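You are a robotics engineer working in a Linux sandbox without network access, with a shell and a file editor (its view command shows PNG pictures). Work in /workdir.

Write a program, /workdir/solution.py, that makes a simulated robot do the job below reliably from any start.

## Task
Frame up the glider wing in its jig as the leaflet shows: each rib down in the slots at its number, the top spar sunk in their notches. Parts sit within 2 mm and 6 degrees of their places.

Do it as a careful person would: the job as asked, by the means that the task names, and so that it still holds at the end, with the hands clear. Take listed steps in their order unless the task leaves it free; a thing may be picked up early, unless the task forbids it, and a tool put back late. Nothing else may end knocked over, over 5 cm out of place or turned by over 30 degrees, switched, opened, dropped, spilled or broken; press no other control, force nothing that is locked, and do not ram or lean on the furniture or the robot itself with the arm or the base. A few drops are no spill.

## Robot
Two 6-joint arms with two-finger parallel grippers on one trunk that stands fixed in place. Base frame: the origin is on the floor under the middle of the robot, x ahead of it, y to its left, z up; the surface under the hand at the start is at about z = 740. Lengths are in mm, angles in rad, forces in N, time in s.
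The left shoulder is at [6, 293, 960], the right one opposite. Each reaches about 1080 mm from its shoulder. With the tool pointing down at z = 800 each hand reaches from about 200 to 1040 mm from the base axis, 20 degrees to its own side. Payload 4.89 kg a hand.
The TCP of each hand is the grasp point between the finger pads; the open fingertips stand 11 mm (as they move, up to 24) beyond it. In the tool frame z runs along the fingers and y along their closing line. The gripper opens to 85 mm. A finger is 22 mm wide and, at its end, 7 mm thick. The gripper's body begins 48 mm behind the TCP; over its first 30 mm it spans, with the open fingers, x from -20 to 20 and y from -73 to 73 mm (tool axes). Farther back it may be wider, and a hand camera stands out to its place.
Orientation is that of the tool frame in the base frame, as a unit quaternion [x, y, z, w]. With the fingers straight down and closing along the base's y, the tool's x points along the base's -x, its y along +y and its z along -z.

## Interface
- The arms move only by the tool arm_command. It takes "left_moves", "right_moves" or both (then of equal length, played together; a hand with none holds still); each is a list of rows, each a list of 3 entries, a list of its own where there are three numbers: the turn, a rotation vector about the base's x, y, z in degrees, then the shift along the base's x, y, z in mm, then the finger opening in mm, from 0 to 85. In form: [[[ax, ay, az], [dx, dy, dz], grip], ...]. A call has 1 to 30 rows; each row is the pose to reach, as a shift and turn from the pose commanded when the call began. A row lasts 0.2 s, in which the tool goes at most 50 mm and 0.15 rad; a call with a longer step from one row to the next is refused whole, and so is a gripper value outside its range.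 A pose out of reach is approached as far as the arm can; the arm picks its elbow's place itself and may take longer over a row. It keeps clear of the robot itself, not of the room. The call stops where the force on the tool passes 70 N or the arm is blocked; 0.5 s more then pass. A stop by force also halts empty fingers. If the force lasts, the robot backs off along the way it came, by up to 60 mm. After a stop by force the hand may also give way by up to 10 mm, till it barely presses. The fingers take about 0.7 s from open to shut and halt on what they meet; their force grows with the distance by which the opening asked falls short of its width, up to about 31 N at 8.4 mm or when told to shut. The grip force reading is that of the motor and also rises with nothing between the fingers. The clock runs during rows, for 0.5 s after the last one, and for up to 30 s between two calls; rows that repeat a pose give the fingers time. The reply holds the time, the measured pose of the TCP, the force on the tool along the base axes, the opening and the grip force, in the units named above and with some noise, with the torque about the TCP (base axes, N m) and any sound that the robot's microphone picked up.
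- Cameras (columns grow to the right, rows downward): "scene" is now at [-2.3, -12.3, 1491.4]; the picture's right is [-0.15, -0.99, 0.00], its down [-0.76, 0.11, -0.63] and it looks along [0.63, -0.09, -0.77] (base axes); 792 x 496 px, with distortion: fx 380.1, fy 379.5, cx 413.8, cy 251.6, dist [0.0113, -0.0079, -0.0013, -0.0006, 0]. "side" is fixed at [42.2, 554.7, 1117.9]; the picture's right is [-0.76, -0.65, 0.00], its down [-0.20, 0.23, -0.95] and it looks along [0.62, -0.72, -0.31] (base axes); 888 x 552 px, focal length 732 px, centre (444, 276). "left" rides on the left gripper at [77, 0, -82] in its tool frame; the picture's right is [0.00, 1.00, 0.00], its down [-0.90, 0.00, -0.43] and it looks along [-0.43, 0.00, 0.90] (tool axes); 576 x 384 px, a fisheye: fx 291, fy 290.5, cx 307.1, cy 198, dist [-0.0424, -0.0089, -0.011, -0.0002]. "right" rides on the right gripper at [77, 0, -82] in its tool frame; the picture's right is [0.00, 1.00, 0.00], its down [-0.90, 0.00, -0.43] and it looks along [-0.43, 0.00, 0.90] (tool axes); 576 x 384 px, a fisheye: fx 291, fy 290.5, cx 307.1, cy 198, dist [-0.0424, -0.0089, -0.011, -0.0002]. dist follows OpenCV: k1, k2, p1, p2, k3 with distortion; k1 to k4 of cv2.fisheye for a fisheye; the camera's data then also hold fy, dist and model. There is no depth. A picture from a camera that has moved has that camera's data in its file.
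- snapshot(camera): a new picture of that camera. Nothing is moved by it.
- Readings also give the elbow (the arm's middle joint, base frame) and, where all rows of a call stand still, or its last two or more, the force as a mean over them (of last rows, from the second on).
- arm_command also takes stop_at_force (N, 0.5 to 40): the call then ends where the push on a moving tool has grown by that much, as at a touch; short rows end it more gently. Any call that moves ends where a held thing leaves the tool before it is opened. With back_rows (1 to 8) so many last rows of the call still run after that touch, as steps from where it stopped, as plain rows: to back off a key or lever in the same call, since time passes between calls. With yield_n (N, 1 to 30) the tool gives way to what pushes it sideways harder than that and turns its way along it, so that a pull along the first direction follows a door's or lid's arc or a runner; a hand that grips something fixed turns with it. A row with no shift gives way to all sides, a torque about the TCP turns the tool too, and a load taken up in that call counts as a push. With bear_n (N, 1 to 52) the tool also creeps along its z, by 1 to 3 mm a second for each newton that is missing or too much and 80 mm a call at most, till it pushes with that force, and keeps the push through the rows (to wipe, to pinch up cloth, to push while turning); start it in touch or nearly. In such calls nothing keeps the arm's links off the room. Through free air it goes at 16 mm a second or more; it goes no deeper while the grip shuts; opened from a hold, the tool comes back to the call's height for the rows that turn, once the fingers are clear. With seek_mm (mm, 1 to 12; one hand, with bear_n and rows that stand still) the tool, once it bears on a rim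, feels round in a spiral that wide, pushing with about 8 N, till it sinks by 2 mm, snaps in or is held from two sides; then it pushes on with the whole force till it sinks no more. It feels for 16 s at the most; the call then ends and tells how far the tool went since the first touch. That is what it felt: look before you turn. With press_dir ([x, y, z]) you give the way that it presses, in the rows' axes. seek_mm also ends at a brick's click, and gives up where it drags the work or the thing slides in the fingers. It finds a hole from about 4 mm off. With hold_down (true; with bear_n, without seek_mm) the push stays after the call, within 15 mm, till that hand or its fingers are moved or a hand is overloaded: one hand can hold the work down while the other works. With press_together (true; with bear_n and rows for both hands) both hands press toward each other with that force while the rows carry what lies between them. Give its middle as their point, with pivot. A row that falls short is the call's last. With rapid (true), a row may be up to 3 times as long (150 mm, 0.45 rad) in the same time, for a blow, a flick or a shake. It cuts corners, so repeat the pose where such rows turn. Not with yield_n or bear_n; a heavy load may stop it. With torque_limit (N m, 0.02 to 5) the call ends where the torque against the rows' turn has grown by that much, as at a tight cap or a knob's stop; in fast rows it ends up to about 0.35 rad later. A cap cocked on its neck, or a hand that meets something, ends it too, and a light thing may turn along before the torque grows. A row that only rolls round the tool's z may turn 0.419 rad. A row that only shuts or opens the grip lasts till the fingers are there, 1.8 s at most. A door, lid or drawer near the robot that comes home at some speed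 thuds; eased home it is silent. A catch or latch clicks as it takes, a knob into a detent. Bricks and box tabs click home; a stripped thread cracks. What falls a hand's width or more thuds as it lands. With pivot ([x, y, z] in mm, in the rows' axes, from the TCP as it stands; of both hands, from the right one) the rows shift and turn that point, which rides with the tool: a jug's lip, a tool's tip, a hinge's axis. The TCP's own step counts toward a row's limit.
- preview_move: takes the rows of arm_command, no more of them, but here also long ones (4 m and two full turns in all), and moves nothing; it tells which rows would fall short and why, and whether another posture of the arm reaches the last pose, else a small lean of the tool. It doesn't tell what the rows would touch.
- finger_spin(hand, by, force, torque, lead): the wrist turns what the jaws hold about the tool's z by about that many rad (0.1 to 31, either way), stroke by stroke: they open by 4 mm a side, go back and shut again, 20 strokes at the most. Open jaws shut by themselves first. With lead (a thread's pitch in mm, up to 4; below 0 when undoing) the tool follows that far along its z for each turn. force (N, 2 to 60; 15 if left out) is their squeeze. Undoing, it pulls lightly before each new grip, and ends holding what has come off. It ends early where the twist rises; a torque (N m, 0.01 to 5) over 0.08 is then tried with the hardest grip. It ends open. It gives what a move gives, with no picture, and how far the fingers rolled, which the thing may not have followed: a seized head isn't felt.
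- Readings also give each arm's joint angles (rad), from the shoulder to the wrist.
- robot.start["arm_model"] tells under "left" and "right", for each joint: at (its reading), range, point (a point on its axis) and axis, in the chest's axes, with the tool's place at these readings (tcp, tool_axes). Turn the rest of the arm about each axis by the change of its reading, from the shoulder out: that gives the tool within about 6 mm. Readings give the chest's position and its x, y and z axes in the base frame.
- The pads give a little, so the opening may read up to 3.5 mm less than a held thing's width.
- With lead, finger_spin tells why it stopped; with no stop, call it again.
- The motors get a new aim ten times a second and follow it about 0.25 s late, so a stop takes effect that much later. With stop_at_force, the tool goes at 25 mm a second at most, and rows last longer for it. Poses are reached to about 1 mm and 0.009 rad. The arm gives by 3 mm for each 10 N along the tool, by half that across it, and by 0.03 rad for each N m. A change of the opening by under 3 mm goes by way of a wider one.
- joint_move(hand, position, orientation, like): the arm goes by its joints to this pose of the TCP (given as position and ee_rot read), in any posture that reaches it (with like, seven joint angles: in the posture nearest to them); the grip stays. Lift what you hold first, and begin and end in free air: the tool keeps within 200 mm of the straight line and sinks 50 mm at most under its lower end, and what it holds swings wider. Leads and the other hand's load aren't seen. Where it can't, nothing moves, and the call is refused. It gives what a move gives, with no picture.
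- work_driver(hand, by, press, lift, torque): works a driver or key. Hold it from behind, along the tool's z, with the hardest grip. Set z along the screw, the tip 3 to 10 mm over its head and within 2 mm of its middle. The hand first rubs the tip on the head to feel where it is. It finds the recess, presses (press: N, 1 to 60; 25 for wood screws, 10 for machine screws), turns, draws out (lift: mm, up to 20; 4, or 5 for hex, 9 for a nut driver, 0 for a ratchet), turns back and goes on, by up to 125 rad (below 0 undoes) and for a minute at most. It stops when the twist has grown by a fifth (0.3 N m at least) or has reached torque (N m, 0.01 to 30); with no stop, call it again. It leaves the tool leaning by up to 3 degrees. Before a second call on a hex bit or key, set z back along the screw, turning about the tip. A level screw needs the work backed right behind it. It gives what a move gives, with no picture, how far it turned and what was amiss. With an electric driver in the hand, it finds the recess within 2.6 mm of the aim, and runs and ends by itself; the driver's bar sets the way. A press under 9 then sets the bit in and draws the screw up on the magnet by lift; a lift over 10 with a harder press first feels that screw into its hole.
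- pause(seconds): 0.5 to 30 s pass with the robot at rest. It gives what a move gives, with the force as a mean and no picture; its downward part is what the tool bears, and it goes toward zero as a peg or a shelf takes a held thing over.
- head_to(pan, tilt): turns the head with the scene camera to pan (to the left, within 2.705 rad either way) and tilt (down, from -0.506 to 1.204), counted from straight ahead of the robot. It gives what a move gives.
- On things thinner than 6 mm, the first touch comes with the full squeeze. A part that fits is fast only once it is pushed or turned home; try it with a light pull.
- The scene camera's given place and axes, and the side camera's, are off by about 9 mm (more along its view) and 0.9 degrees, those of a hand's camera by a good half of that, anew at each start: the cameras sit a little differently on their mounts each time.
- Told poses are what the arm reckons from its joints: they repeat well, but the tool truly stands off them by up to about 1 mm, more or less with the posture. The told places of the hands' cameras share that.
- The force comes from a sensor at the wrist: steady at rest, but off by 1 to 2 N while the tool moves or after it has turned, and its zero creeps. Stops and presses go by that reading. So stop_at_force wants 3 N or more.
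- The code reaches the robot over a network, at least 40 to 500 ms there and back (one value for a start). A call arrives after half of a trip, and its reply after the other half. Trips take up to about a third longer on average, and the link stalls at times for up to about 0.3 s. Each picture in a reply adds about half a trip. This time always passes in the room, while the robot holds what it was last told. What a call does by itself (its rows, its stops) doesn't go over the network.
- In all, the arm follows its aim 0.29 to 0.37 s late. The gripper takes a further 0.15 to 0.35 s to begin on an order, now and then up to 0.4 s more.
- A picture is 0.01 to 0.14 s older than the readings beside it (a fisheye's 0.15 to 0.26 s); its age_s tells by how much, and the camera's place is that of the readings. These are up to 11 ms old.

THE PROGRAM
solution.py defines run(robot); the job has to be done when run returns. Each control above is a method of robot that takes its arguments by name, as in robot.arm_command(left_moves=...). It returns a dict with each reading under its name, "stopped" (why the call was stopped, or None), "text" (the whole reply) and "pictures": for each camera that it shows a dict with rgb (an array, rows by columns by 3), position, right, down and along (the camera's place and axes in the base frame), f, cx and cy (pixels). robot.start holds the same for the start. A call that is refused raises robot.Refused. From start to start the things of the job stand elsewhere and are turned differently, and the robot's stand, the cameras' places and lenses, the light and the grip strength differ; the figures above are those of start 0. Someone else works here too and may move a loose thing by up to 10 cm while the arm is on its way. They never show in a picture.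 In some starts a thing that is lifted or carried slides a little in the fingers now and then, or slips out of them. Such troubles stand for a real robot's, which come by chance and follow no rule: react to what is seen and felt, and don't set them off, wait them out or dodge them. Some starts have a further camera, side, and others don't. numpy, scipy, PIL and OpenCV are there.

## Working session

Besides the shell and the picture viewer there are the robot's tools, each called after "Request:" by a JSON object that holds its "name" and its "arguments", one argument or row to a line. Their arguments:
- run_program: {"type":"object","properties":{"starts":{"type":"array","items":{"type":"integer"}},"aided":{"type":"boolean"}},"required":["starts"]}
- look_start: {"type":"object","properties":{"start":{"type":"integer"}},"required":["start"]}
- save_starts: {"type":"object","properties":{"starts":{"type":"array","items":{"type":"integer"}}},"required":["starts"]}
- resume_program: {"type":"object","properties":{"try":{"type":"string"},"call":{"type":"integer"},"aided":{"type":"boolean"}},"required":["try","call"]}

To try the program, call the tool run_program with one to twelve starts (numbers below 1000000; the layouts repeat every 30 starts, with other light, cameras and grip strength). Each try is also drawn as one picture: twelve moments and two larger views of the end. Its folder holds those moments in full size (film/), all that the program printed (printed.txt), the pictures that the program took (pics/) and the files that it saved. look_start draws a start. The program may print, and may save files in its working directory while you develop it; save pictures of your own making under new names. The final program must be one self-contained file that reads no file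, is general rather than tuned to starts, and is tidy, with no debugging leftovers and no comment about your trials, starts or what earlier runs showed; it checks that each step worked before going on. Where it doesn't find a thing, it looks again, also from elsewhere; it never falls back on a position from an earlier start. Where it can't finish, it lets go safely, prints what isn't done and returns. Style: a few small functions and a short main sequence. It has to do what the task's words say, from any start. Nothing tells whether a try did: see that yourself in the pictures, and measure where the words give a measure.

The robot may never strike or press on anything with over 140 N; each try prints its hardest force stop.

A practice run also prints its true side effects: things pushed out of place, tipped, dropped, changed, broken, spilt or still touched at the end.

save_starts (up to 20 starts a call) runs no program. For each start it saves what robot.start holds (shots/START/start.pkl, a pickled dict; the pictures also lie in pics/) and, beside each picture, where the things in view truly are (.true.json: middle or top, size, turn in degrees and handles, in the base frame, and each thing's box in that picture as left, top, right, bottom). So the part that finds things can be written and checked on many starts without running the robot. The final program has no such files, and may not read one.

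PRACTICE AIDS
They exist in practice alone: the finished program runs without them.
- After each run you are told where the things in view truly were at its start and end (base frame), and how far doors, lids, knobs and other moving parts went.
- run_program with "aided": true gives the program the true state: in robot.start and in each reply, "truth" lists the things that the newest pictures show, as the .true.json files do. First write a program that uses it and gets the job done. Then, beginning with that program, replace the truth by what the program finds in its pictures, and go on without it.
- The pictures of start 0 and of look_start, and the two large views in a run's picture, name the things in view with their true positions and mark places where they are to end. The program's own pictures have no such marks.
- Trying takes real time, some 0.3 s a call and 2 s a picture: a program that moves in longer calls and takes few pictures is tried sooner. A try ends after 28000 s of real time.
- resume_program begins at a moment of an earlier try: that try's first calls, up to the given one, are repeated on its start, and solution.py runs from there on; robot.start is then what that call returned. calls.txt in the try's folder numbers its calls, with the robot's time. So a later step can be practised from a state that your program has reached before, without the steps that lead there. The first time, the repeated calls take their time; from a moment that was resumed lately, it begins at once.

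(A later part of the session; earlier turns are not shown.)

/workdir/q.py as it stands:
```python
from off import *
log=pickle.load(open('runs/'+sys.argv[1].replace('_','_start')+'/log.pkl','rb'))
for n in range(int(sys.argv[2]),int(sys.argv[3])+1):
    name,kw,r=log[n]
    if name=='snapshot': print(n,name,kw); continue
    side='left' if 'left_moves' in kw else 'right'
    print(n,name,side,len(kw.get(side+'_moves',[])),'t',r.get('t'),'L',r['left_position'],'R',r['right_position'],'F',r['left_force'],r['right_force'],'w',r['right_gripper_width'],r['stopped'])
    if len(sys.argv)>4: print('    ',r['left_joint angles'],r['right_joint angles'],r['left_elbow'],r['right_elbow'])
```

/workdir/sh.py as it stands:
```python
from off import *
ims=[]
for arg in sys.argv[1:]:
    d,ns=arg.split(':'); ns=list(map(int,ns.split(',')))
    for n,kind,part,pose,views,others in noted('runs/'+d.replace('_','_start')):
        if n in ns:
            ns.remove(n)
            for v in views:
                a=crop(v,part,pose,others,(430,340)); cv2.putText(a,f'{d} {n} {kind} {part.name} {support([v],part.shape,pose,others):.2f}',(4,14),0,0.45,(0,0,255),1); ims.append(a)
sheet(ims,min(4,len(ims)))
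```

Request:
{"name": "run_program", "arguments": {
  "starts": [60,72,73,74,77,82,86,89,61,62,65,66],
  "aided": true
}}

```text
start 60: the program ran to its end; ended at 702 s after 341 calls; force stops 0; side effects: none; picture: runs/013_start60/film.png
truly, at the start (base frame, mm): leading edge strip middle [560.0, -84.0, 759.0], turned 173.0 degrees; spruce spar middle [626.0, 143.0, 755.0], turned 0.0 degrees; spruce spar middle [626.0, 171.0, 755.0], turned 0.0 degrees; trailing edge strip middle [626.0, 206.0, 756.0], turned 10.0 degrees; wing rib middle [642.0, -352.0, 755.0], turned 0.0 degrees; wing rib middle [546.0, -352.0, 755.0], turned 0.0 degrees; wing rib middle [706.0, -352.0, 755.0], turned 0.0 degrees; wing rib middle [578.0, -352.0, 755.0], turned 0.0 degrees; wing rib middle [674.0, -352.0, 755.0], turned 0.0 degrees; wing rib middle [610.0, -352.0, 755.0], turned 0.0 degrees; green receiver card middle [656.0, 324.0, 766.0], turned -90.0 degrees; red receiver card middle [656.0, 358.0, 766.0], turned -90.0 degrees; blue receiver card middle [656.0, 392.0, 766.0], turned -90.0 degrees; timer battery middle [556.0, 395.0, 752.0], turned -86.0 degrees; wing leaflet middle [884.0, -116.0, 873.0], turned -96.0 degrees
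truly, at the end (base frame, mm): leading edge strip middle [556.0, -90.0, 767.0], turned -90.0 degrees; spruce spar middle [594.0, -91.0, 778.0], turned -90.0 degrees; spruce spar middle [594.0, -90.0, 763.0], turned -90.0 degrees; trailing edge strip middle [670.0, -89.0, 764.0], turned -90.0 degrees; wing rib middle [623.0, 35.0, 771.0], turned -90.0 degrees; wing rib middle [619.0, -15.0, 771.0], turned -90.0 degrees; wing rib middle [614.0, -65.0, 771.0], turned -90.0 degrees; wing rib middle [610.0, -115.0, 771.0], turned -90.0 degrees; wing rib middle [606.0, -165.0, 771.0], turned -90.0 degrees; wing rib middle [601.0, -215.0, 771.0], turned -90.0 degrees; timer antenna middle [501.0, 485.0, 776.0], turned 90.0 degrees; timer battery middle [556.0, 395.0, 752.0], turned -86.0 degrees; thumb nut middle [501.0, 575.0, 746.0], turned 90.0 degrees; yellow receiver card middle [656.0, 426.0, 766.0], turned -90.0 degrees; blue receiver card middle [656.0, 392.0, 766.0], turned -90.0 degrees; red receiver card middle [656.0, 358.0, 766.0], turned -90.0 degrees
cpu 89 calls 342 pics 165

start 72: the program ran to its end; ended at 639 s after 311 calls; force stops 0; side effects: none; picture: runs/013_start72/film.png
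truly, at the start (base frame, mm): leading edge strip middle [793.0, -94.0, 756.0], turned 71.0 degrees; spruce spar middle [676.0, 93.0, 755.0], turned 0.0 degrees; spruce spar middle [676.0, 121.0, 755.0], turned 0.0 degrees; trailing edge strip middle [676.0, 156.0, 756.0], turned 10.0 degrees; wing rib middle [692.0, -402.0, 755.0], turned 0.0 degrees; wing rib middle [596.0, -402.0, 755.0], turned 0.0 degrees; wing rib middle [756.0, -402.0, 755.0], turned 0.0 degrees; wing rib middle [628.0, -402.0, 755.0], turned 0.0 degrees; wing rib middle [724.0, -402.0, 755.0], turned 0.0 degrees; wing rib middle [660.0, -402.0, 755.0], turned 0.0 degrees; green receiver card middle [706.0, 274.0, 766.0], turned -90.0 degrees; red receiver card middle [706.0, 308.0, 766.0], turned -90.0 degrees; blue receiver card middle [706.0, 342.0, 766.0], turned -90.0 degrees; timer battery middle [606.0, 345.0, 752.0], turned -86.0 degrees; yellow receiver card middle [706.0, 376.0, 766.0], turned -90.0 degrees; timer antenna middle [551.0, 435.0, 776.0], turned 90.0 degrees
truly, at the end (base frame, mm): leading edge strip middle [607.0, -139.0, 767.0], turned -90.0 degrees; spruce spar middle [644.0, -139.0, 778.0], turned -90.0 degrees; spruce spar middle [644.0, -140.0, 763.0], turned -90.0 degrees; trailing edge strip middle [719.0, -140.0, 764.0], turned -90.0 degrees; wing rib middle [673.0, -14.0, 771.0], turned -90.0 degrees; wing rib middle [669.0, -64.0, 771.0], turned -90.0 degrees; wing rib middle [664.0, -114.0, 771.0], turned -90.0 degrees; wing rib middle [659.0, -165.0, 771.0], turned -90.0 degrees; wing rib middle [654.0, -215.0, 771.0], turned -90.0 degrees; wing rib middle [650.0, -265.0, 771.0], turned -90.0 degrees; timer antenna middle [551.0, 435.0, 776.0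], turned 90.0 degrees; thumb nut middle [551.0, 525.0, 746.0], turned 90.0 degrees; timer battery middle [606.0, 345.0, 752.0], turned -86.0 degrees; lap timer base middle [666.0, 530.0, 779.0], turned -90.0 degrees; yellow receiver card middle [706.0, 376.0, 766.0], turned -90.0 degrees; blue receiver card middle [706.0, 342.0, 766.0], turned -90.0 degrees
cpu 84 calls 312 pics 145

start 73: the program ran to its end; ended at 595 s after 350 calls; force stops 0; side effects: none; picture: runs/013_start73/film.png
truly, at the start (base frame, mm): leading edge strip middle [764.0, -87.0, 759.0], turned 83.0 degrees; spruce spar middle [585.0, 113.0, 755.0], turned -9.0 degrees; spruce spar middle [676.0, 171.0, 755.0], turned 0.0 degrees; trailing edge strip middle [676.0, 206.0, 756.0], turned 10.0 degrees; wing rib middle [692.0, -352.0, 755.0], turned 0.0 degrees; wing rib middle [596.0, -352.0, 755.0], turned 0.0 degrees; wing rib middle [756.0, -352.0, 755.0], turned 0.0 degrees; wing rib middle [628.0, -352.0, 755.0], turned 0.0 degrees; wing rib middle [724.0, -352.0, 755.0], turned 0.0 degrees; wing rib middle [660.0, -352.0, 755.0], turned 0.0 degrees; green receiver card middle [706.0, 324.0, 766.0], turned -90.0 degrees; red receiver card middle [706.0, 358.0, 766.0], turned -90.0 degrees; wing leaflet middle [927.0, -129.0, 873.0], turned -98.0 degrees; blue receiver card middle [706.0, 392.0, 766.0], turned -90.0 degrees; timer battery middle [606.0, 395.0, 752.0], turned -86.0 degrees; yellow receiver card middle [706.0, 426.0, 766.0], turned -90.0 degrees
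truly, at the end (base frame, mm): leading edge strip middle [606.0, -90.0, 767.0], turned -90.0 degrees; spruce spar middle [644.0, -90.0, 778.0], turned 90.0 degrees; spruce spar middle [644.0, -90.0, 763.0], turned -90.0 degrees; trailing edge strip middle [720.0, -90.0, 764.0], turned -90.0 degrees; wing rib middle [673.0, 35.0, 771.0], turned -90.0 degrees; wing rib middle [668.0, -15.0, 771.0], turned -90.0 degrees; wing rib middle [664.0, -65.0, 771.0], turned -90.0 degrees; wing rib middle [659.0, -115.0, 771.0], turned -90.0 degrees; wing rib middle [655.0, -165.0, 771.0], turned -90.0 degrees; wing rib middle [651.0, -215.0, 771.0], turned -90.0 degrees; timer antenna middle [551.0, 485.0, 776.0], turned 90.0 degrees; timer battery middle [606.0, 395.0, 752.0], turned -86.0 degrees; thumb nut middle [551.0, 575.0, 746.0], turned 90.0 degrees; yellow receiver card middle [706.0, 426.0, 766.0], turned -90.0 degrees; blue receiver card middle [706.0, 392.0, 766.0], turned -90.0 degrees; red receiver card middle [706.0, 358.0, 766.0], turned -90.0 degrees
cpu 93 calls 351 pics 171

start 74: the program ran to its end; ended at 1123 s after 470 calls; force stops 0; side effects: none; picture: runs/013_start74/film.png
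truly, at the start (base frame, mm): leading edge strip middle [733.0, -45.0, 757.0], turned -107.0 degrees; spruce spar middle [624.0, 124.0, 755.0], turned -4.0 degrees; spruce spar middle [626.0, 171.0, 755.0], turned 0.0 degrees; trailing edge strip middle [626.0, 206.0, 756.0], turned 10.0 degrees; wing rib middle [642.0, -352.0, 755.0], turned 0.0 degrees; wing rib middle [546.0, -352.0, 755.0], turned 0.0 degrees; wing rib middle [706.0, -352.0, 755.0], turned 0.0 degrees; wing rib middle [578.0, -352.0, 755.0], turned 0.0 degrees; wing rib middle [674.0, -352.0, 755.0], turned 0.0 degrees; wing rib middle [610.0, -352.0, 755.0], turned 0.0 degrees; wing leaflet middle [894.0, -54.0, 873.0], turned -90.0 degrees; green receiver card middle [656.0, 324.0, 766.0], turned -90.0 degrees; red receiver card middle [656.0, 358.0, 766.0], turned -90.0 degrees; blue receiver card middle [656.0, 392.0, 766.0], turned -90.0 degrees
truly, at the end (base frame, mm): leading edge strip middle [556.0, -90.0, 767.0], turned -90.0 degrees; spruce spar middle [594.0, -89.0, 778.0], turned 90.0 degrees; spruce spar middle [594.0, -90.0, 763.0], turned -90.0 degrees; trailing edge strip middle [670.0, -89.0, 764.0], turned -90.0 degrees; wing rib middle [623.0, 35.0, 771.0], turned -90.0 degrees; wing rib middle [618.0, -15.0, 771.0], turned -90.0 degrees; wing rib middle [614.0, -65.0, 771.0], turned -90.0 degrees; wing rib middle [609.0, -115.0, 771.0], turned -90.0 degrees; wing rib middle [605.0, -165.0, 771.0], turned -90.0 degrees; wing rib middle [600.0, -215.0, 771.0], turned -90.0 degrees; timer antenna middle [501.0, 485.0, 776.0], turned 90.0 degrees; timer battery middle [556.0, 395.0, 752.0], turned -86.0 degrees; thumb nut middle [501.0, 575.0, 746.0], turned 90.0 degrees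; yellow receiver card middle [656.0, 426.0, 766.0], turned -90.0 degrees; blue receiver card middle [656.0, 392.0, 766.0], turned -90.0 degrees; red receiver card middle [656.0, 358.0, 766.0], turned -90.0 degrees
leading edge: it has been moved
leading edge: it has been moved
leading edge: it has been moved
leading edge: it has been moved
leading edge: it has been moved
cpu 175 calls 471 pics 212

start 77: the program ran to its end; ended at 674 s after 330 calls; force stops 0; side effects: none; picture: runs/013_start77/film.png
truly, at the start (base frame, mm): leading edge strip middle [686.0, -45.0, 759.0], turned -3.0 degrees; spruce spar middle [677.0, 92.0, 755.0], turned 2.0 degrees; spruce spar middle [695.0, 123.0, 755.0], turned 1.0 degrees; trailing edge strip middle [676.0, 206.0, 756.0], turned 10.0 degrees; wing rib middle [692.0, -352.0, 755.0], turned 0.0 degrees; wing rib middle [596.0, -352.0, 755.0], turned 0.0 degrees; wing rib middle [756.0, -352.0, 755.0], turned 0.0 degrees; wing rib middle [628.0, -352.0, 755.0], turned 0.0 degrees; wing rib middle [724.0, -352.0, 755.0], turned 0.0 degrees; wing rib middle [660.0, -352.0, 755.0], turned 0.0 degrees; green receiver card middle [706.0, 324.0, 766.0], turned -90.0 degrees; wing leaflet middle [960.0, -43.0, 873.0], turned -89.0 degrees; red receiver card middle [706.0, 358.0, 766.0], turned -90.0 degrees; blue receiver card middle [706.0, 392.0, 766.0], turned -90.0 degrees; timer battery middle [606.0, 395.0, 752.0], turned -86.0 degrees; yellow receiver card middle [706.0, 426.0, 766.0], turned -90.0 degrees
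truly, at the end (base frame, mm): leading edge strip middle [606.0, -90.0, 767.0], turned -90.0 degrees; spruce spar middle [644.0, -90.0, 763.0], turned -90.0 degrees; spruce spar middle [644.0, -90.0, 778.0], turned -90.0 degrees; trailing edge strip middle [720.0, -90.0, 764.0], turned -90.0 degrees; wing rib middle [672.0, 35.0, 771.0], turned -90.0 degrees; wing rib middle [668.0, -15.0, 771.0], turned -90.0 degrees; wing rib middle [664.0, -65.0, 771.0], turned -90.0 degrees; wing rib middle [660.0, -115.0, 771.0], turned -90.0 degrees; wing rib middle [655.0, -165.0, 771.0], turned -90.0 degrees; wing rib middle [651.0, -215.0, 771.0], turned -90.0 degrees; timer antenna middle [551.0, 485.0, 776.0], turned 90.0 degrees; timer battery middle [606.0, 395.0, 752.0], turned -86.0 degrees; thumb nut middle [551.0, 575.0, 746.0], turned 90.0 degrees; yellow receiver card middle [706.0, 426.0, 766.0], turned -90.0 degrees; blue receiver card middle [706.0, 392.0, 766.0], turned -90.0 degrees; red receiver card middle [706.0, 358.0, 766.0], turned -90.0 degrees
cpu 88 calls 331 pics 150

start 82: the program ran to its end; ended at 767 s after 373 calls; force stops 0; side effects: none; picture: runs/013_start82/film.png
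truly, at the start (base frame, mm): leading edge strip middle [738.0, -24.0, 747.0], turned -85.0 degrees; spruce spar middle [626.0, 143.0, 755.0], turned 0.0 degrees; spruce spar middle [542.0, 117.0, 755.0], turned -1.0 degrees; trailing edge strip middle [626.0, 206.0, 756.0], turned 10.0 degrees; wing rib middle [642.0, -352.0, 755.0], turned 0.0 degrees; wing rib middle [546.0, -352.0, 755.0], turned 0.0 degrees; wing rib middle [706.0, -352.0, 755.0], turned 0.0 degrees; wing rib middle [578.0, -352.0, 755.0], turned 0.0 degrees; wing rib middle [674.0, -352.0, 755.0], turned 0.0 degrees; wing rib middle [610.0, -352.0, 755.0], turned 0.0 degrees; green receiver card middle [656.0, 324.0, 766.0], turned -90.0 degrees; red receiver card middle [656.0, 358.0, 766.0], turned -90.0 degrees; blue receiver card middle [656.0, 392.0, 766.0], turned -90.0 degrees; wing leaflet middle [899.0, -27.0, 873.0], turned -95.0 degrees; timer battery middle [556.0, 395.0, 752.0], turned -86.0 degrees; yellow receiver card middle [656.0, 426.0, 766.0], turned -90.0 degrees
truly, at the end (base frame, mm): leading edge strip middle [556.0, -91.0, 767.0], turned -90.0 degrees; spruce spar middle [594.0, -91.0, 763.0], turned -90.0 degrees; spruce spar middle [594.0, -90.0, 778.0], turned -90.0 degrees; trailing edge strip middle [669.0, -91.0, 764.0], turned -90.0 degrees; wing rib middle [623.0, 35.0, 771.0], turned -90.0 degrees; wing rib middle [619.0, -15.0, 771.0], turned -90.0 degrees; wing rib middle [614.0, -65.0, 771.0], turned -90.0 degrees; wing rib middle [609.0, -115.0, 771.0], turned -90.0 degrees; wing rib middle [605.0, -166.0, 771.0], turned -90.0 degrees; wing rib middle [600.0, -216.0, 771.0], turned -90.0 degrees; timer antenna middle [501.0, 485.0, 776.0], turned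 90.0 degrees; timer battery middle [556.0, 395.0, 752.0], turned -86.0 degrees; thumb nut middle [501.0, 575.0, 746.0], turned 90.0 degrees; yellow receiver card middle [656.0, 426.0, 766.0], turned -90.0 degrees; blue receiver card middle [656.0, 392.0, 766.0], turned -90.0 degrees; red receiver card middle [656.0, 358.0, 766.0], turned -90.0 degrees
cpu 96 calls 374 pics 178

start 86: the program ran to its end; ended at 901 s after 430 calls; force stops 0; side effects: none; picture: runs/013_start86/film.png
truly, at the start (base frame, mm): leading edge strip middle [461.0, -144.0, 754.0], turned 56.0 degrees; spruce spar middle [606.0, 121.0, 755.0], turned -3.0 degrees; spruce spar middle [626.0, 171.0, 755.0], turned 0.0 degrees; trailing edge strip middle [626.0, 206.0, 756.0], turned 10.0 degrees; wing rib middle [642.0, -352.0, 755.0], turned 0.0 degrees; wing rib middle [546.0, -352.0, 755.0], turned 0.0 degrees; wing rib middle [706.0, -352.0, 755.0], turned 0.0 degrees; wing rib middle [578.0, -352.0, 755.0], turned 0.0 degrees; wing rib middle [674.0, -352.0, 755.0], turned 0.0 degrees; wing rib middle [610.0, -352.0, 755.0], turned 0.0 degrees; green receiver card middle [656.0, 324.0, 766.0], turned -90.0 degrees; red receiver card middle [656.0, 358.0, 766.0], turned -90.0 degrees; wing leaflet middle [851.0, -128.0, 873.0], turned -91.0 degrees; blue receiver card middle [656.0, 392.0, 766.0], turned -90.0 degrees; timer battery middle [556.0, 395.0, 752.0], turned -86.0 degrees; yellow receiver card middle [656.0, 426.0, 766.0], turned -90.0 degrees
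truly, at the end (base frame, mm): leading edge strip middle [556.0, -89.0, 767.0], turned -90.0 degrees; spruce spar middle [606.0, 121.0, 755.0], turned -3.0 degrees; spruce spar middle [594.0, -89.0, 763.0], turned -90.0 degrees; trailing edge strip middle [669.0, -89.0, 764.0], turned -90.0 degrees; wing rib middle [623.0, 36.0, 771.0], turned -90.0 degrees; wing rib middle [618.0, -14.0, 771.0], turned -90.0 degrees; wing rib middle [613.0, -64.0, 771.0], turned -90.0 degrees; wing rib middle [609.0, -114.0, 771.0], turned -90.0 degrees; wing rib middle [605.0, -164.0, 771.0], turned -90.0 degrees; wing rib middle [454.0, -16.0, 741.0], turned 75.0 degrees; timer antenna middle [501.0, 485.0, 776.0], turned 90.0 degrees; timer battery middle [556.0, 395.0, 752.0], turned -86.0 degrees; thumb nut middle [501.0, 575.0, 746.0], turned 90.0 degrees; yellow receiver card middle [656.0, 426.0, 766.0], turned -90.0 degrees; blue receiver card middle [656.0, 392.0, 766.0], turned -90.0 degrees; red receiver card middle [656.0, 358.0, 766.0], turned -90.0 degrees
rib 6: it slipped out of the fingers
rib 6: the fingers did not get hold of it
rib 6: neither hand can grip it where it lies
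rib 6: neither hand can grip it where it lies
rib 6: neither hand can grip it where it lies
rib 6: neither hand can grip it where it lies
Not done: the rib 6 could not be fitted.
cpu 154 calls 431 pics 188

start 89: the program ran to its end; ended at 196 s after 70 calls; force stops 0; side effects: none; picture: runs/013_start89/film.png
truly, at the start (base frame, mm): leading edge strip middle [770.0, -103.0, 747.0], turned -88.0 degrees; spruce spar middle [644.0, 106.0, 751.0], turned 15.0 degrees; spruce spar middle [625.0, 169.0, 755.0], turned -2.0 degrees; trailing edge strip middle [626.0, 206.0, 756.0], turned 10.0 degrees; wing rib middle [642.0, -352.0, 755.0], turned 0.0 degrees; wing rib middle [546.0, -352.0, 755.0], turned 0.0 degrees; wing rib middle [706.0, -352.0, 755.0], turned 0.0 degrees; wing rib middle [578.0, -352.0, 755.0], turned 0.0 degrees; wing rib middle [674.0, -352.0, 755.0], turned 0.0 degrees; wing rib middle [610.0, -352.0, 755.0], turned 0.0 degrees; green receiver card middle [656.0, 324.0, 766.0], turned -90.0 degrees; wing leaflet middle [917.0, -65.0, 873.0], turned -91.0 degrees; red receiver card middle [656.0, 358.0, 766.0], turned -90.0 degrees
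truly, at the end (base frame, mm): leading edge strip middle [770.0, -103.0, 747.0], turned -88.0 degrees; spruce spar middle [644.0, 106.0, 751.0], turned 15.0 degrees; spruce spar middle [625.0, 169.0, 755.0], turned -2.0 degrees; trailing edge strip middle [626.0, 206.0, 756.0], turned 10.0 degrees; wing rib middle [642.0, -352.0, 755.0], turned 0.0 degrees; wing rib middle [546.0, -352.0, 755.0], turned 0.0 degrees; wing rib middle [706.0, -352.0, 755.0], turned 0.0 degrees; wing rib middle [578.0, -352.0, 755.0], turned 0.0 degrees; wing rib middle [674.0, -352.0, 755.0], turned 0.0 degrees; wing rib middle [610.0, -352.0, 755.0], turned 0.0 degrees; timer antenna middle [501.0, 485.0, 776.0], turned 90.0 degrees; timer battery middle [556.0, 395.0, 752.0], turned -86.0 degrees; thumb nut middle [501.0, 575.0, 746.0], turned 90.0 degrees; yellow receiver card middle [656.0, 426.0, 766.0], turned -90.0 degrees; blue receiver card middle [656.0, 392.0, 766.0], turned -90.0 degrees; red receiver card middle [656.0, 358.0, 766.0], turned -90.0 degrees
leading edge: neither hand can grip it where it lies
leading edge: neither hand can grip it where it lies
leading edge: neither hand can grip it where it lies
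leading edge: neither hand can grip it where it lies
leading edge: neither hand can grip it where it lies
leading edge: neither hand can grip it where it lies
leading edge: neither hand can grip it where it lies
Not done: the leading edge could not be fitted.
cpu 55 calls 71 pics 33

start 61: the program ran to its end; ended at 167 s after 73 calls; force stops 0; side effects: none; picture: runs/013_start61/film.png
truly, at the start (base frame, mm): leading edge strip middle [688.0, 46.0, 759.0], turned 177.0 degrees; spruce spar middle [676.0, 93.0, 755.0], turned 0.0 degrees; spruce spar middle [676.0, 121.0, 755.0], turned 0.0 degrees; trailing edge strip middle [676.0, 156.0, 756.0], turned 10.0 degrees; wing rib middle [692.0, -402.0, 755.0], turned 0.0 degrees; wing rib middle [596.0, -402.0, 755.0], turned 0.0 degrees; wing rib middle [756.0, -402.0, 755.0], turned 0.0 degrees; wing rib middle [628.0, -402.0, 755.0], turned 0.0 degrees; wing rib middle [724.0, -402.0, 755.0], turned 0.0 degrees; wing rib middle [660.0, -402.0, 755.0], turned 0.0 degrees; green receiver card middle [706.0, 274.0, 766.0], turned -90.0 degrees; red receiver card middle [706.0, 308.0, 766.0], turned -90.0 degrees; timer battery middle [606.0, 345.0, 752.0], turned -86.0 degrees; blue receiver card middle [706.0, 342.0, 766.0], turned -90.0 degrees; wing leaflet middle [901.0, -238.0, 873.0], turned -94.0 degrees
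truly, at the end (base frame, mm): leading edge strip middle [688.0, 46.0, 759.0], turned 177.0 degrees; spruce spar middle [676.0, 93.0, 755.0], turned 0.0 degrees; spruce spar middle [676.0, 121.0, 755.0], turned 0.0 degrees; trailing edge strip middle [676.0, 156.0, 756.0], turned 10.0 degrees; wing rib middle [692.0, -402.0, 755.0], turned 0.0 degrees; wing rib middle [596.0, -402.0, 755.0], turned 0.0 degrees; wing rib middle [756.0, -402.0, 755.0], turned 0.0 degrees; wing rib middle [628.0, -402.0, 755.0], turned 0.0 degrees; wing rib middle [724.0, -402.0, 755.0], turned 0.0 degrees; wing rib middle [660.0, -402.0, 755.0], turned 0.0 degrees; timer antenna middle [551.0, 435.0, 776.0], turned 90.0 degrees; thumb nut middle [551.0, 525.0, 746.0], turned 90.0 degrees; timer battery middle [606.0, 345.0, 752.0], turned -86.0 degrees; lap timer base middle [666.0, 530.0, 779.0], turned -90.0 degrees; yellow receiver card middle [706.0, 376.0, 766.0], turned -90.0 degrees; blue receiver card middle [706.0, 342.0, 766.0], turned -90.0 degrees
leading edge: it is not to be seen
Not done: the leading edge could not be fitted.
cpu 33 calls 74 pics 35

start 62: the program ran to its end; ended at 616 s after 318 calls; force stops 0; side effects: none; picture: runs/013_start62/film.png
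truly, at the start (base frame, mm): leading edge strip middle [588.0, 86.0, 759.0], turned -179.0 degrees; spruce spar middle [608.0, 114.0, 755.0], turned 0.0 degrees; spruce spar middle [626.0, 169.0, 755.0], turned 3.0 degrees; trailing edge strip middle [626.0, 206.0, 756.0], turned 10.0 degrees; wing rib middle [642.0, -352.0, 755.0], turned 0.0 degrees; wing rib middle [546.0, -352.0, 755.0], turned 0.0 degrees; wing rib middle [706.0, -352.0, 755.0], turned 0.0 degrees; wing rib middle [578.0, -352.0, 755.0], turned 0.0 degrees; wing rib middle [674.0, -352.0, 755.0], turned 0.0 degrees; wing rib middle [610.0, -352.0, 755.0], turned 0.0 degrees; green receiver card middle [656.0, 324.0, 766.0], turned -90.0 degrees; red receiver card middle [656.0, 358.0, 766.0], turned -90.0 degrees; wing leaflet middle [908.0, -37.0, 873.0], turned -91.0 degrees; blue receiver card middle [656.0, 392.0, 766.0], turned -90.0 degrees; timer battery middle [556.0, 395.0, 752.0], turned -86.0 degrees
truly, at the end (base frame, mm): leading edge strip middle [557.0, -90.0, 767.0], turned -90.0 degrees; spruce spar middle [594.0, -90.0, 778.0], turned -90.0 degrees; spruce spar middle [594.0, -90.0, 763.0], turned -90.0 degrees; trailing edge strip middle [670.0, -90.0, 764.0], turned -90.0 degrees; wing rib middle [624.0, 35.0, 771.0], turned -90.0 degrees; wing rib middle [619.0, -15.0, 771.0], turned -90.0 degrees; wing rib middle [614.0, -65.0, 771.0], turned -90.0 degrees; wing rib middle [609.0, -115.0, 771.0], turned -90.0 degrees; wing rib middle [605.0, -165.0, 771.0], turned -90.0 degrees; wing rib middle [600.0, -215.0, 771.0], turned -90.0 degrees; timer antenna middle [501.0, 485.0, 776.0], turned 90.0 degrees; timer battery middle [556.0, 395.0, 752.0], turned -86.0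 degrees; thumb nut middle [501.0, 575.0, 746.0], turned 90.0 degrees; yellow receiver card middle [656.0, 426.0, 766.0], turned -90.0 degrees; blue receiver card middle [656.0, 392.0, 766.0], turned -90.0 degrees; red receiver card middle [656.0, 358.0, 766.0], turned -90.0 degrees
cpu 86 calls 319 pics 149

start 65: the program ran to its end; ended at 167 s after 73 calls; force stops 0; side effects: none; picture: runs/013_start65/film.png
truly, at the start (base frame, mm): leading edge strip middle [620.0, 37.0, 759.0], turned 168.0 degrees; spruce spar middle [624.0, 92.0, 755.0], turned 0.0 degrees; spruce spar middle [626.0, 121.0, 755.0], turned 0.0 degrees; trailing edge strip middle [626.0, 156.0, 756.0], turned 10.0 degrees; wing rib middle [642.0, -402.0, 755.0], turned 0.0 degrees; wing rib middle [546.0, -402.0, 755.0], turned 0.0 degrees; wing rib middle [706.0, -402.0, 755.0], turned 0.0 degrees; wing rib middle [578.0, -402.0, 755.0], turned 0.0 degrees; wing rib middle [674.0, -402.0, 755.0], turned 0.0 degrees; wing rib middle [610.0, -402.0, 755.0], turned 0.0 degrees; green receiver card middle [656.0, 274.0, 766.0], turned -90.0 degrees; red receiver card middle [656.0, 308.0, 766.0], turned -90.0 degrees; blue receiver card middle [656.0, 342.0, 766.0], turned -90.0 degrees; timer battery middle [556.0, 345.0, 752.0], turned -86.0 degrees; yellow receiver card middle [656.0, 376.0, 766.0], turned -90.0 degrees; timer antenna middle [501.0, 435.0, 776.0], turned 90.0 degrees
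truly, at the end (base frame, mm): leading edge strip middle [620.0, 37.0, 759.0], turned 168.0 degrees; spruce spar middle [624.0, 92.0, 755.0], turned 0.0 degrees; spruce spar middle [626.0, 121.0, 755.0], turned 0.0 degrees; trailing edge strip middle [626.0, 156.0, 756.0], turned 10.0 degrees; wing rib middle [642.0, -402.0, 755.0], turned 0.0 degrees; wing rib middle [546.0, -402.0, 755.0], turned 0.0 degrees; wing rib middle [706.0, -402.0, 755.0], turned 0.0 degrees; wing rib middle [578.0, -402.0, 755.0], turned 0.0 degrees; wing rib middle [674.0, -402.0, 755.0], turned 0.0 degrees; wing rib middle [610.0, -402.0, 755.0], turned 0.0 degrees; timer antenna middle [501.0, 435.0, 776.0], turned 90.0 degrees; thumb nut middle [501.0, 525.0, 746.0], turned 90.0 degrees; timer battery middle [556.0, 345.0, 752.0], turned -86.0 degrees; lap timer base middle [616.0, 530.0, 779.0], turned -90.0 degrees; yellow receiver card middle [656.0, 376.0, 766.0], turned -90.0 degrees; blue receiver card middle [656.0, 342.0, 766.0], turned -90.0 degrees
leading edge: it is not to be seen
Not done: the leading edge could not be fitted.
cpu 33 calls 74 pics 35

start 66: the program ran to its end; ended at 765 s after 540 calls; force stops 0; side effects: none; picture: runs/013_start66/film.png
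truly, at the start (base frame, mm): leading edge strip middle [626.0, 109.0, 759.0], turned 0.0 degrees; spruce spar middle [626.0, 143.0, 755.0], turned 0.0 degrees; spruce spar middle [626.0, 171.0, 755.0], turned 0.0 degrees; trailing edge strip middle [626.0, 206.0, 756.0], turned 10.0 degrees; wing rib middle [642.0, -352.0, 755.0], turned 0.0 degrees; wing rib middle [546.0, -352.0, 755.0], turned 0.0 degrees; wing rib middle [706.0, -352.0, 755.0], turned 0.0 degrees; wing rib middle [578.0, -352.0, 755.0], turned 0.0 degrees; wing rib middle [674.0, -352.0, 755.0], turned 0.0 degrees; wing rib middle [610.0, -352.0, 755.0], turned 0.0 degrees; green receiver card middle [656.0, 324.0, 766.0], turned -90.0 degrees; red receiver card middle [656.0, 358.0, 766.0], turned -90.0 degrees; blue receiver card middle [656.0, 392.0, 766.0], turned -90.0 degrees; wing leaflet middle [872.0, -213.0, 873.0], turned -95.0 degrees; timer battery middle [556.0, 395.0, 752.0], turned -86.0 degrees; yellow receiver card middle [656.0, 426.0, 766.0], turned -90.0 degrees
truly, at the end (base frame, mm): leading edge strip middle [557.0, -89.0, 767.0], turned -90.0 degrees; spruce spar middle [595.0, -87.0, 778.0], turned -90.0 degrees; spruce spar middle [594.0, -90.0, 763.0], turned -90.0 degrees; trailing edge strip middle [670.0, -89.0, 764.0], turned -90.0 degrees; wing rib middle [624.0, 36.0, 771.0], turned -90.0 degrees; wing rib middle [619.0, -14.0, 771.0], turned -90.0 degrees; wing rib middle [614.0, -64.0, 771.0], turned -90.0 degrees; wing rib middle [610.0, -114.0, 771.0], turned -90.0 degrees; wing rib middle [605.0, -164.0, 770.0], turned -90.0 degrees; wing rib middle [596.0, -206.0, 769.0], turned 0.0 degrees; timer antenna middle [501.0, 485.0, 776.0], turned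 90.0 degrees; timer battery middle [556.0, 395.0, 752.0], turned -86.0 degrees; thumb nut middle [501.0, 575.0, 746.0], turned 90.0 degrees; yellow receiver card middle [656.0, 426.0, 766.0], turned -90.0 degrees; blue receiver card middle [656.0, 392.0, 766.0], turned -90.0 degrees; red receiver card middle [656.0, 358.0, 766.0], turned -90.0 degrees
cpu 105 calls 541 pics 278
```

```bash
cd /workdir; for s in 61 65; do echo == $s; grep -v "^ *\[\[\?0\.\| rib [1-6] 0\|rack" runs/013_start$s/notes.txt | cut -c1-150 | head -32; done
```

```text
== 61
12 jig right 5 [644.6 -139.9 761.6 0.0 -0.1 0.0] [-7.4 7.6 -8.5 -0.5 0.0 -0.4]
23 jig left 5 [644.0 -140.5 760.8 -0.1 -0.1 0.1] [-1.0 -1.9 3.2 0.1 0.0 0.4]
36 stand 0.00 0.00 0.00
36 stand 0.00 0.00 0.00
36 fixtures 0.55 [163.0 -92.0 -20.0 -4.0]
36 bottom spar 0.00 @[678.9 119.8 744.6] h0 r0 err[2.9 -1.2 -10.4] y0 t0
36 top spar 0.00 @[678.9 119.8 744.6] h0 r0 err[2.9 -1.2 -10.4] y0 t0
36 trailing edge 0.00 @[693.5 45.7 745.3] h177 r0 err[17.5 -110.3 -10.7] y10 t0
36 leading edge 0.00 @[691.4 46.9 748.9] h176 r0 err[3.4 0.9 -10.1] y177 t0
48 stand 0.00 0.00 0.00
48 stand 0.00 0.00 0.00
48 fixtures 0.54 [163.0 -92.0 -20.0 -4.0]
48 guess 0.00 @[542.3 -92.7 748.9] h90 r0 err[-145.7 -138.7 -10.1] y177 t0
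48 guess 0.00 @[558.3 -278.4 748.9] h100 r0 err[-129.7 -324.4 -10.1] y177 t0
48 guess 0.00 @[558.1 -103.6 748.9] h81 r0 err[-129.9 -149.6 -10.1] y177 t0
60 stand 0.00 0.00 0.00
60 stand 0.00 0.00 0.00
60 fixtures 0.48 [163.0 -92.0 -20.0 -5.0]
60 guess 0.00 @[696.5 46.8 748.9] h176 r0 err[8.5 0.8 -10.1] y177 t0
60 guess 0.00 @[682.4 119.6 748.9] h0 r0 err[-5.6 73.6 -10.1] y177 t0
60 guess 0.00 @[682.3 94.6 748.9] h0 r0 err[-5.7 48.6 -10.1] y177 t0
72 stand 0.00 0.00 0.00
72 stand 0.00 0.00 0.00
72 fixtures 0.50 [163.0 -89.0 -20.0 -5.0]
72 guess 0.00 @[690.1 46.9 748.9] h176 r0 err[2.1 0.9 -10.1] y177 t0
72 guess 0.00 @[676.0 119.7 748.9] h0 r0 err[-12.0 73.7 -10.1] y177 t0
72 guess 0.00 @[677.6 96.0 748.9] h0 r0 err[-10.4 50.0 -10.1] y177 t0
>> leading edge: it is not to be seen
>> Not done: the leading edge could not be fitted.
  [73] right hand out of reach, approached as far as the arm can: row 21 (row 21: the arm would meet the other arm; short by 3.0 mm and 0.017 rad)
>> cpu 33 calls 74 pics 35
== 65
12 jig right 5 [594.0 -138.6 760.8 0.1 0.1 -0.0] [5.6 2.7 -12.4 0.3 0.1 -0.1]
23 jig left 5 [594.9 -139.5 760.1 0.0 0.1 -0.0] [4.9 2.8 -12.9 0.4 0.3 -0.4]
36 stand 0.00 0.00 0.00
36 stand 0.00 0.00 0.00
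36 fixtures 0.48 [196.0 1.0 -20.0 -2.0]
36 bottom spar 0.00 @[626.3 120.9 743.8] h0 r0 err[0.3 -0.1 -11.2] y0 t0
36 top spar 0.00 @[626.3 120.9 743.8] h0 r0 err[0.3 -0.1 -11.2] y0 t0
36 trailing edge 0.00 @[620.2 38.2 744.5] h168 r0 err[-5.8 -117.8 -11.5] y10 t0
36 leading edge 0.00 @[621.8 38.0 748.1] h167 r0 err[1.8 1.0 -10.9] y168 t0
48 stand 0.00 0.00 0.00
48 stand 0.00 0.00 0.00
48 fixtures 0.50 [196.0 1.0 -20.0 -2.0]
48 guess 0.00 @[502.8 -255.2 748.1] h97 r0 err[-117.2 -292.2 -10.9] y168 t0
48 guess 0.00 @[513.2 -359.1 748.1] h90 r0 err[-106.8 -396.1 -10.9] y168 t0
48 guess 0.00 @[894.1 -71.4 770.5] h92 r0 err[274.1 -108.4 11.5] y168 t0
60 stand 0.00 0.00 0.00
60 stand 0.00 0.00 0.00
60 fixtures 0.48 [196.0 1.0 -20.0 -3.0]
60 guess 0.00 @[626.7 37.7 748.1] h167 r0 err[6.7 0.7 -10.9] y168 t0
60 guess 0.00 @[631.2 120.7 748.1] h0 r0 err[11.2 83.7 -10.9] y168 t0
60 guess 0.00 @[629.6 95.7 748.1] h0 r0 err[9.6 58.7 -10.9] y168 t0
72 stand 0.00 0.00 0.00
72 stand 0.00 0.00 0.00
72 fixtures 0.47 [193.0 1.0 -20.0 -1.0]
72 guess 0.00 @[619.0 38.4 748.1] h167 r0 err[-1.0 1.4 -10.9] y168 t0
72 guess 0.00 @[623.4 95.6 748.1] h0 r0 err[3.4 58.6 -10.9] y168 t0
72 guess 0.00 @[624.9 120.8 748.1] h0 r0 err[4.9 83.8 -10.9] y168 t0
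>> leading edge: it is not to be seen
>> Not done: the leading edge could not be fitted.
>> cpu 33 calls 74 pics 35
```

```bash
cd /workdir && echo; grep -n "confirm rib 6" runs/013_start66/notes.txt | head -3; awk '/confirm rib 6/{f=1} f' runs/013_start66/notes.txt | cut -c1-150 | head -60
```

```text
167:293 confirm rib 6 0.65 @[609.8 -351.3 755.7] h90 r0 err[-0.2 0.7 0.7] y0 t0
195:336 confirm rib 6 0.72 @[596.0 -213.2 778.2] h0 r-0 err[0.0 0.8 1.2] y-90 t9
250:415 confirm rib 6 0.69 @[598.9 -213.5 778.2] h-0 r-0 err[-0.1 0.5 1.2] y-90 t9
293 confirm rib 6 0.65 @[609.8 -351.3 755.7] h90 r0 err[-0.2 0.7 0.7] y0 t0
295 pick right 0.68 grip [6.1 0.0 32.8 0.0 -0.0 0.0] 3.00 15 @[610.0 -351.3 755.7] h90 r0 err[-0.0 0.7 0.7] y0 t0
298 width 2.70 [0.4 -0.2 -0.5 0.3 0.1 0.4]
299 target [-0.0 0.6 0.0 0.0 0.0 -0.2]
303 no jig
303 watch 0.47 home [0.9 0.9 25.8 -0.0 -0.3 -0.3] slid [0.7 0.2 -0.8 -0.0 -0.4 -0.0]
306 no jig
306 watch 0.37 home [0.6 0.1 16.5 -0.0 0.6 -0.7] slid [-0.3 0.0 -0.2 -0.0 0.8 0.0]
309 no jig
309 watch 0.34 home [1.2 1.0 17.4 -0.1 -0.1 -0.1] slid [0.2 -0.0 -0.3 -0.0 -0.2 0.0]
  [310] stopped in row 14 (right hand): touch
310 force [0.6 0.2 1.4]
312 no jig
312 watch 0.28 home [2.5 0.1 3.5 -0.1 1.7 -0.0] slid [2.5 -0.2 -1.2 -0.0 1.2 0.0]
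315 no jig
315 watch 0.47 home [1.2 0.1 16.8 -0.1 3.6 0.0] slid [-0.9 0.0 -0.2 -0.0 2.0 0.0]
318 no jig
318 watch 0.45 home [0.5 0.3 15.3 0.0 2.1 0.1] slid [-0.3 0.0 -1.4 -0.0 2.0 0.0]
321 no jig
321 watch 0.37 home [1.7 0.2 17.1 -0.2 0.1 -0.5] slid [-0.1 -0.0 0.1 -0.0 0.0 0.0]
324 no jig
324 watch 0.45 home [0.6 0.6 17.1 0.3 0.1 -0.0] slid [-0.0 0.0 0.0 -0.0 -0.0 -0.0]
  [325] stopped in row 14 (right hand): touch
325 force [0.2 0.0 1.4]
327 no jig
327 watch 0.29 home [1.8 0.3 1.1 0.1 2.2 0.1] slid [2.1 -0.1 -0.9 -0.0 2.2 0.0]
331 no jig
331 seated 0.52 [0.7 0.4 0.5 0.2 2.0 0.3] [1.1 0.6 1.8] @[601.1 -213.8 772.2] h0 r0 err[5.1 0.2 -4.8] y-90 t9
336 confirm rib 6 0.72 @[596.0 -213.2 778.2] h0 r-0 err[0.0 0.8 1.2] y-90 t9
338 pick right 0.51 grip [6.1 0.0 32.8 0.0 -0.0 0.0] 3.00 15 @[596.0 -213.2 778.2] h0 r-0 err[0.0 0.8 1.2] y-90 t9
341 width 3.10 [0.2 0.6 0.0 -0.4 -0.3 -0.1]
342 target [-0.0 0.6 0.0 0.0 0.0 -0.2]
346 no jig
346 watch 0.45 home [0.5 -0.1 25.0 -0.1 0.2 0.1] slid [0.6 0.2 -2.0 -0.0 0.3 -0.0]
349 no jig
349 watch 0.45 home [0.7 -0.0 16.6 -0.1 0.2 -0.4] slid [0.0 -0.1 -0.1 -0.0 0.0 -0.0]
352 no jig
352 watch 0.42 home [1.6 1.3 17.2 0.2 -1.2 -0.1] slid [0.4 0.0 0.1 -0.0 -1.0 -0.0]
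355 no jig
355 watch 0.43 home [0.7 0.1 16.8 -0.1 0.1 -0.1] slid [-0.1 -0.0 -0.0 -0.0 0.2 -0.0]
  [356] stopped in row 14 (right hand): touch
356 force [0.7 -0.1 1.0]
358 no jig
358 watch 0.34 home [-15.7 0.2 4.3 -0.2 3.8 -0.4] slid [-15.4 -0.2 -0.1 -0.0 3.3 0.0]
361 no jig
361 watch 0.39 home [-7.5 0.2 15.5 -0.2 3.6 -0.5] slid [8.1 -0.0 -0.7 -0.0 -0.2 -0.0]
364 no jig
364 watch 0.37 home [3.7 0.4 18.4 -0.0 -1.7 -0.1] slid [2.4 0.1 1.0 -0.0 -1.8 -0.1]
367 no jig
367 watch 0.41 home [-1.6 0.8 16.9 0.1 -1.4 -0.2] slid [-2.5 -0.0 -0.3 -0.0 -1.2 -0.0]
370 no jig
370 watch 0.46 home [-1.3 0.3 15.2 -0.1 0.1 -0.1] slid [-1.5 -0.0 -1.6 -0.0 -0.1 -0.0]
373 no jig
373 watch 0.40 home [2.1 0.0 15.8 -0.1 0.5 -0.2] slid [1.4 -0.0 -1.1 -0.0 0.4 -0.0]
376 no jig
376 watch 0.42 home [-0.1 1.3 17.6 0.3 -1.3 -0.2] slid [-0.8 -0.1 -0.0 -0.0 -1.3 -0.0]
  [377] stopped in row 13 (right hand): touch
377 force [-0.1 0.2 0.0]
379 no jig
379 watch 0.45 home [0.1 0.5 5.2 -0.1 -2.6 -0.3] slid [-0.4 0.1 0.5 -0.0 -2.1 -0.0]
```

```bash
cd /workdir && python3 q.py 013_61 20 27 1 | cut -c1-200;  python3 sh.py 013_66:309,327,331,358; for d in runs/013*; do echo $d $(grep -c "no jig" $d/notes.txt) $(grep -c " watch " $d/notes.txt) $(grep -c "meet the other" $d/notes.txt); done
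```

```text
20 arm_command left 13 t 52.1 L [645.6, -141.8, 885.5] R [359.8, -420.0, 1019.3] F [-0.8, -1.1, -0.6] [0.4, -0.4, 0.0] w 85.2 None
     [0.463, 0.745, 0.0, 1.363, 2.354, 1.114, 0.522] [-0.899, -0.855, 0.0, 2.443, 1.66, 1.143, -1.403] [314.9, 285.0, 1271.8] [-134.1, -165.0, 1239.2]
21 snapshot {'camera': 'left'}
22 arm_command left 20 t 57.4 L [645.0, -136.7, 883.7] R [359.7, -420.2, 1019.3] F [5.1, -4.8, 2.5] [0.8, -0.1, 0.3] w 85.2 None
     [0.593, 0.857, 0.0, 1.004, 1.859, 1.567, -0.977] [-0.899, -0.855, 0.0, 2.443, 1.66, 1.143, -1.405] [323.1, 235.0, 1238.1] [-134.1, -165.0, 1239.2]
23 snapshot {'camera': 'left'}
24 arm_command left 20 t 62.6 L [359.0, 420.4, 1018.6] R [359.7, -420.1, 1019.3] F [0.9, -2.8, 0.8] [0.3, -0.6, 0.4] w 85.2 None
     [-0.911, -0.864, 0.0, 2.449, 1.653, 1.136, -1.424] [-0.899, -0.855, 0.0, 2.443, 1.66, 1.143, -1.405] [-132.9, 161.1, 1236.1] [-134.1, -165.0, 1239.2]
25 arm_command right 24 t 68.2 L [359.0, 420.5, 1018.6] R [643.3, -485.9, 954.7] F [0.4, -3.1, 1.0] [-2.0, 0.5, -1.1] w 85.2 None
     [-0.911, -0.864, 0.0, 2.447, 1.653, 1.136, -1.422] [-0.504, 0.332, 0.0, 1.677, 1.792, 1.189, 1.03] [-132.9, 161.1, 1236.1] [184.2, -481.0, 1362.3]
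26 snapshot {'camera': 'right'}
27 arm_command right 8 t 70.7 L [359.1, 420.2, 1018.6] R [643.9, -361.8, 954.2] F [0.9, -2.4, 0.9] [-1.9, -0.6, -2.0] w 85.2 None
     [-0.909, -0.862, 0.0, 2.449, 1.653, 1.136, -1.421] [-0.307, 0.291, 0.0, 1.756, 1.908, 1.154, 1.23] [-132.9, 161.1, 1236.1] [178.9, -450.1, 1367.1]
runs/013_start60 0 48 0
runs/013_start61 0 0 1
runs/013_start62 0 39 0
runs/013_start65 0 0 0
runs/013_start66 109 96 1
runs/013_start72 0 38 1
runs/013_start73 0 51 0
runs/013_start74 0 37 0
runs/013_start77 0 39 0
runs/013_start82 0 52 0
runs/013_start86 0 26 0
runs/013_start89 0 0 0
```

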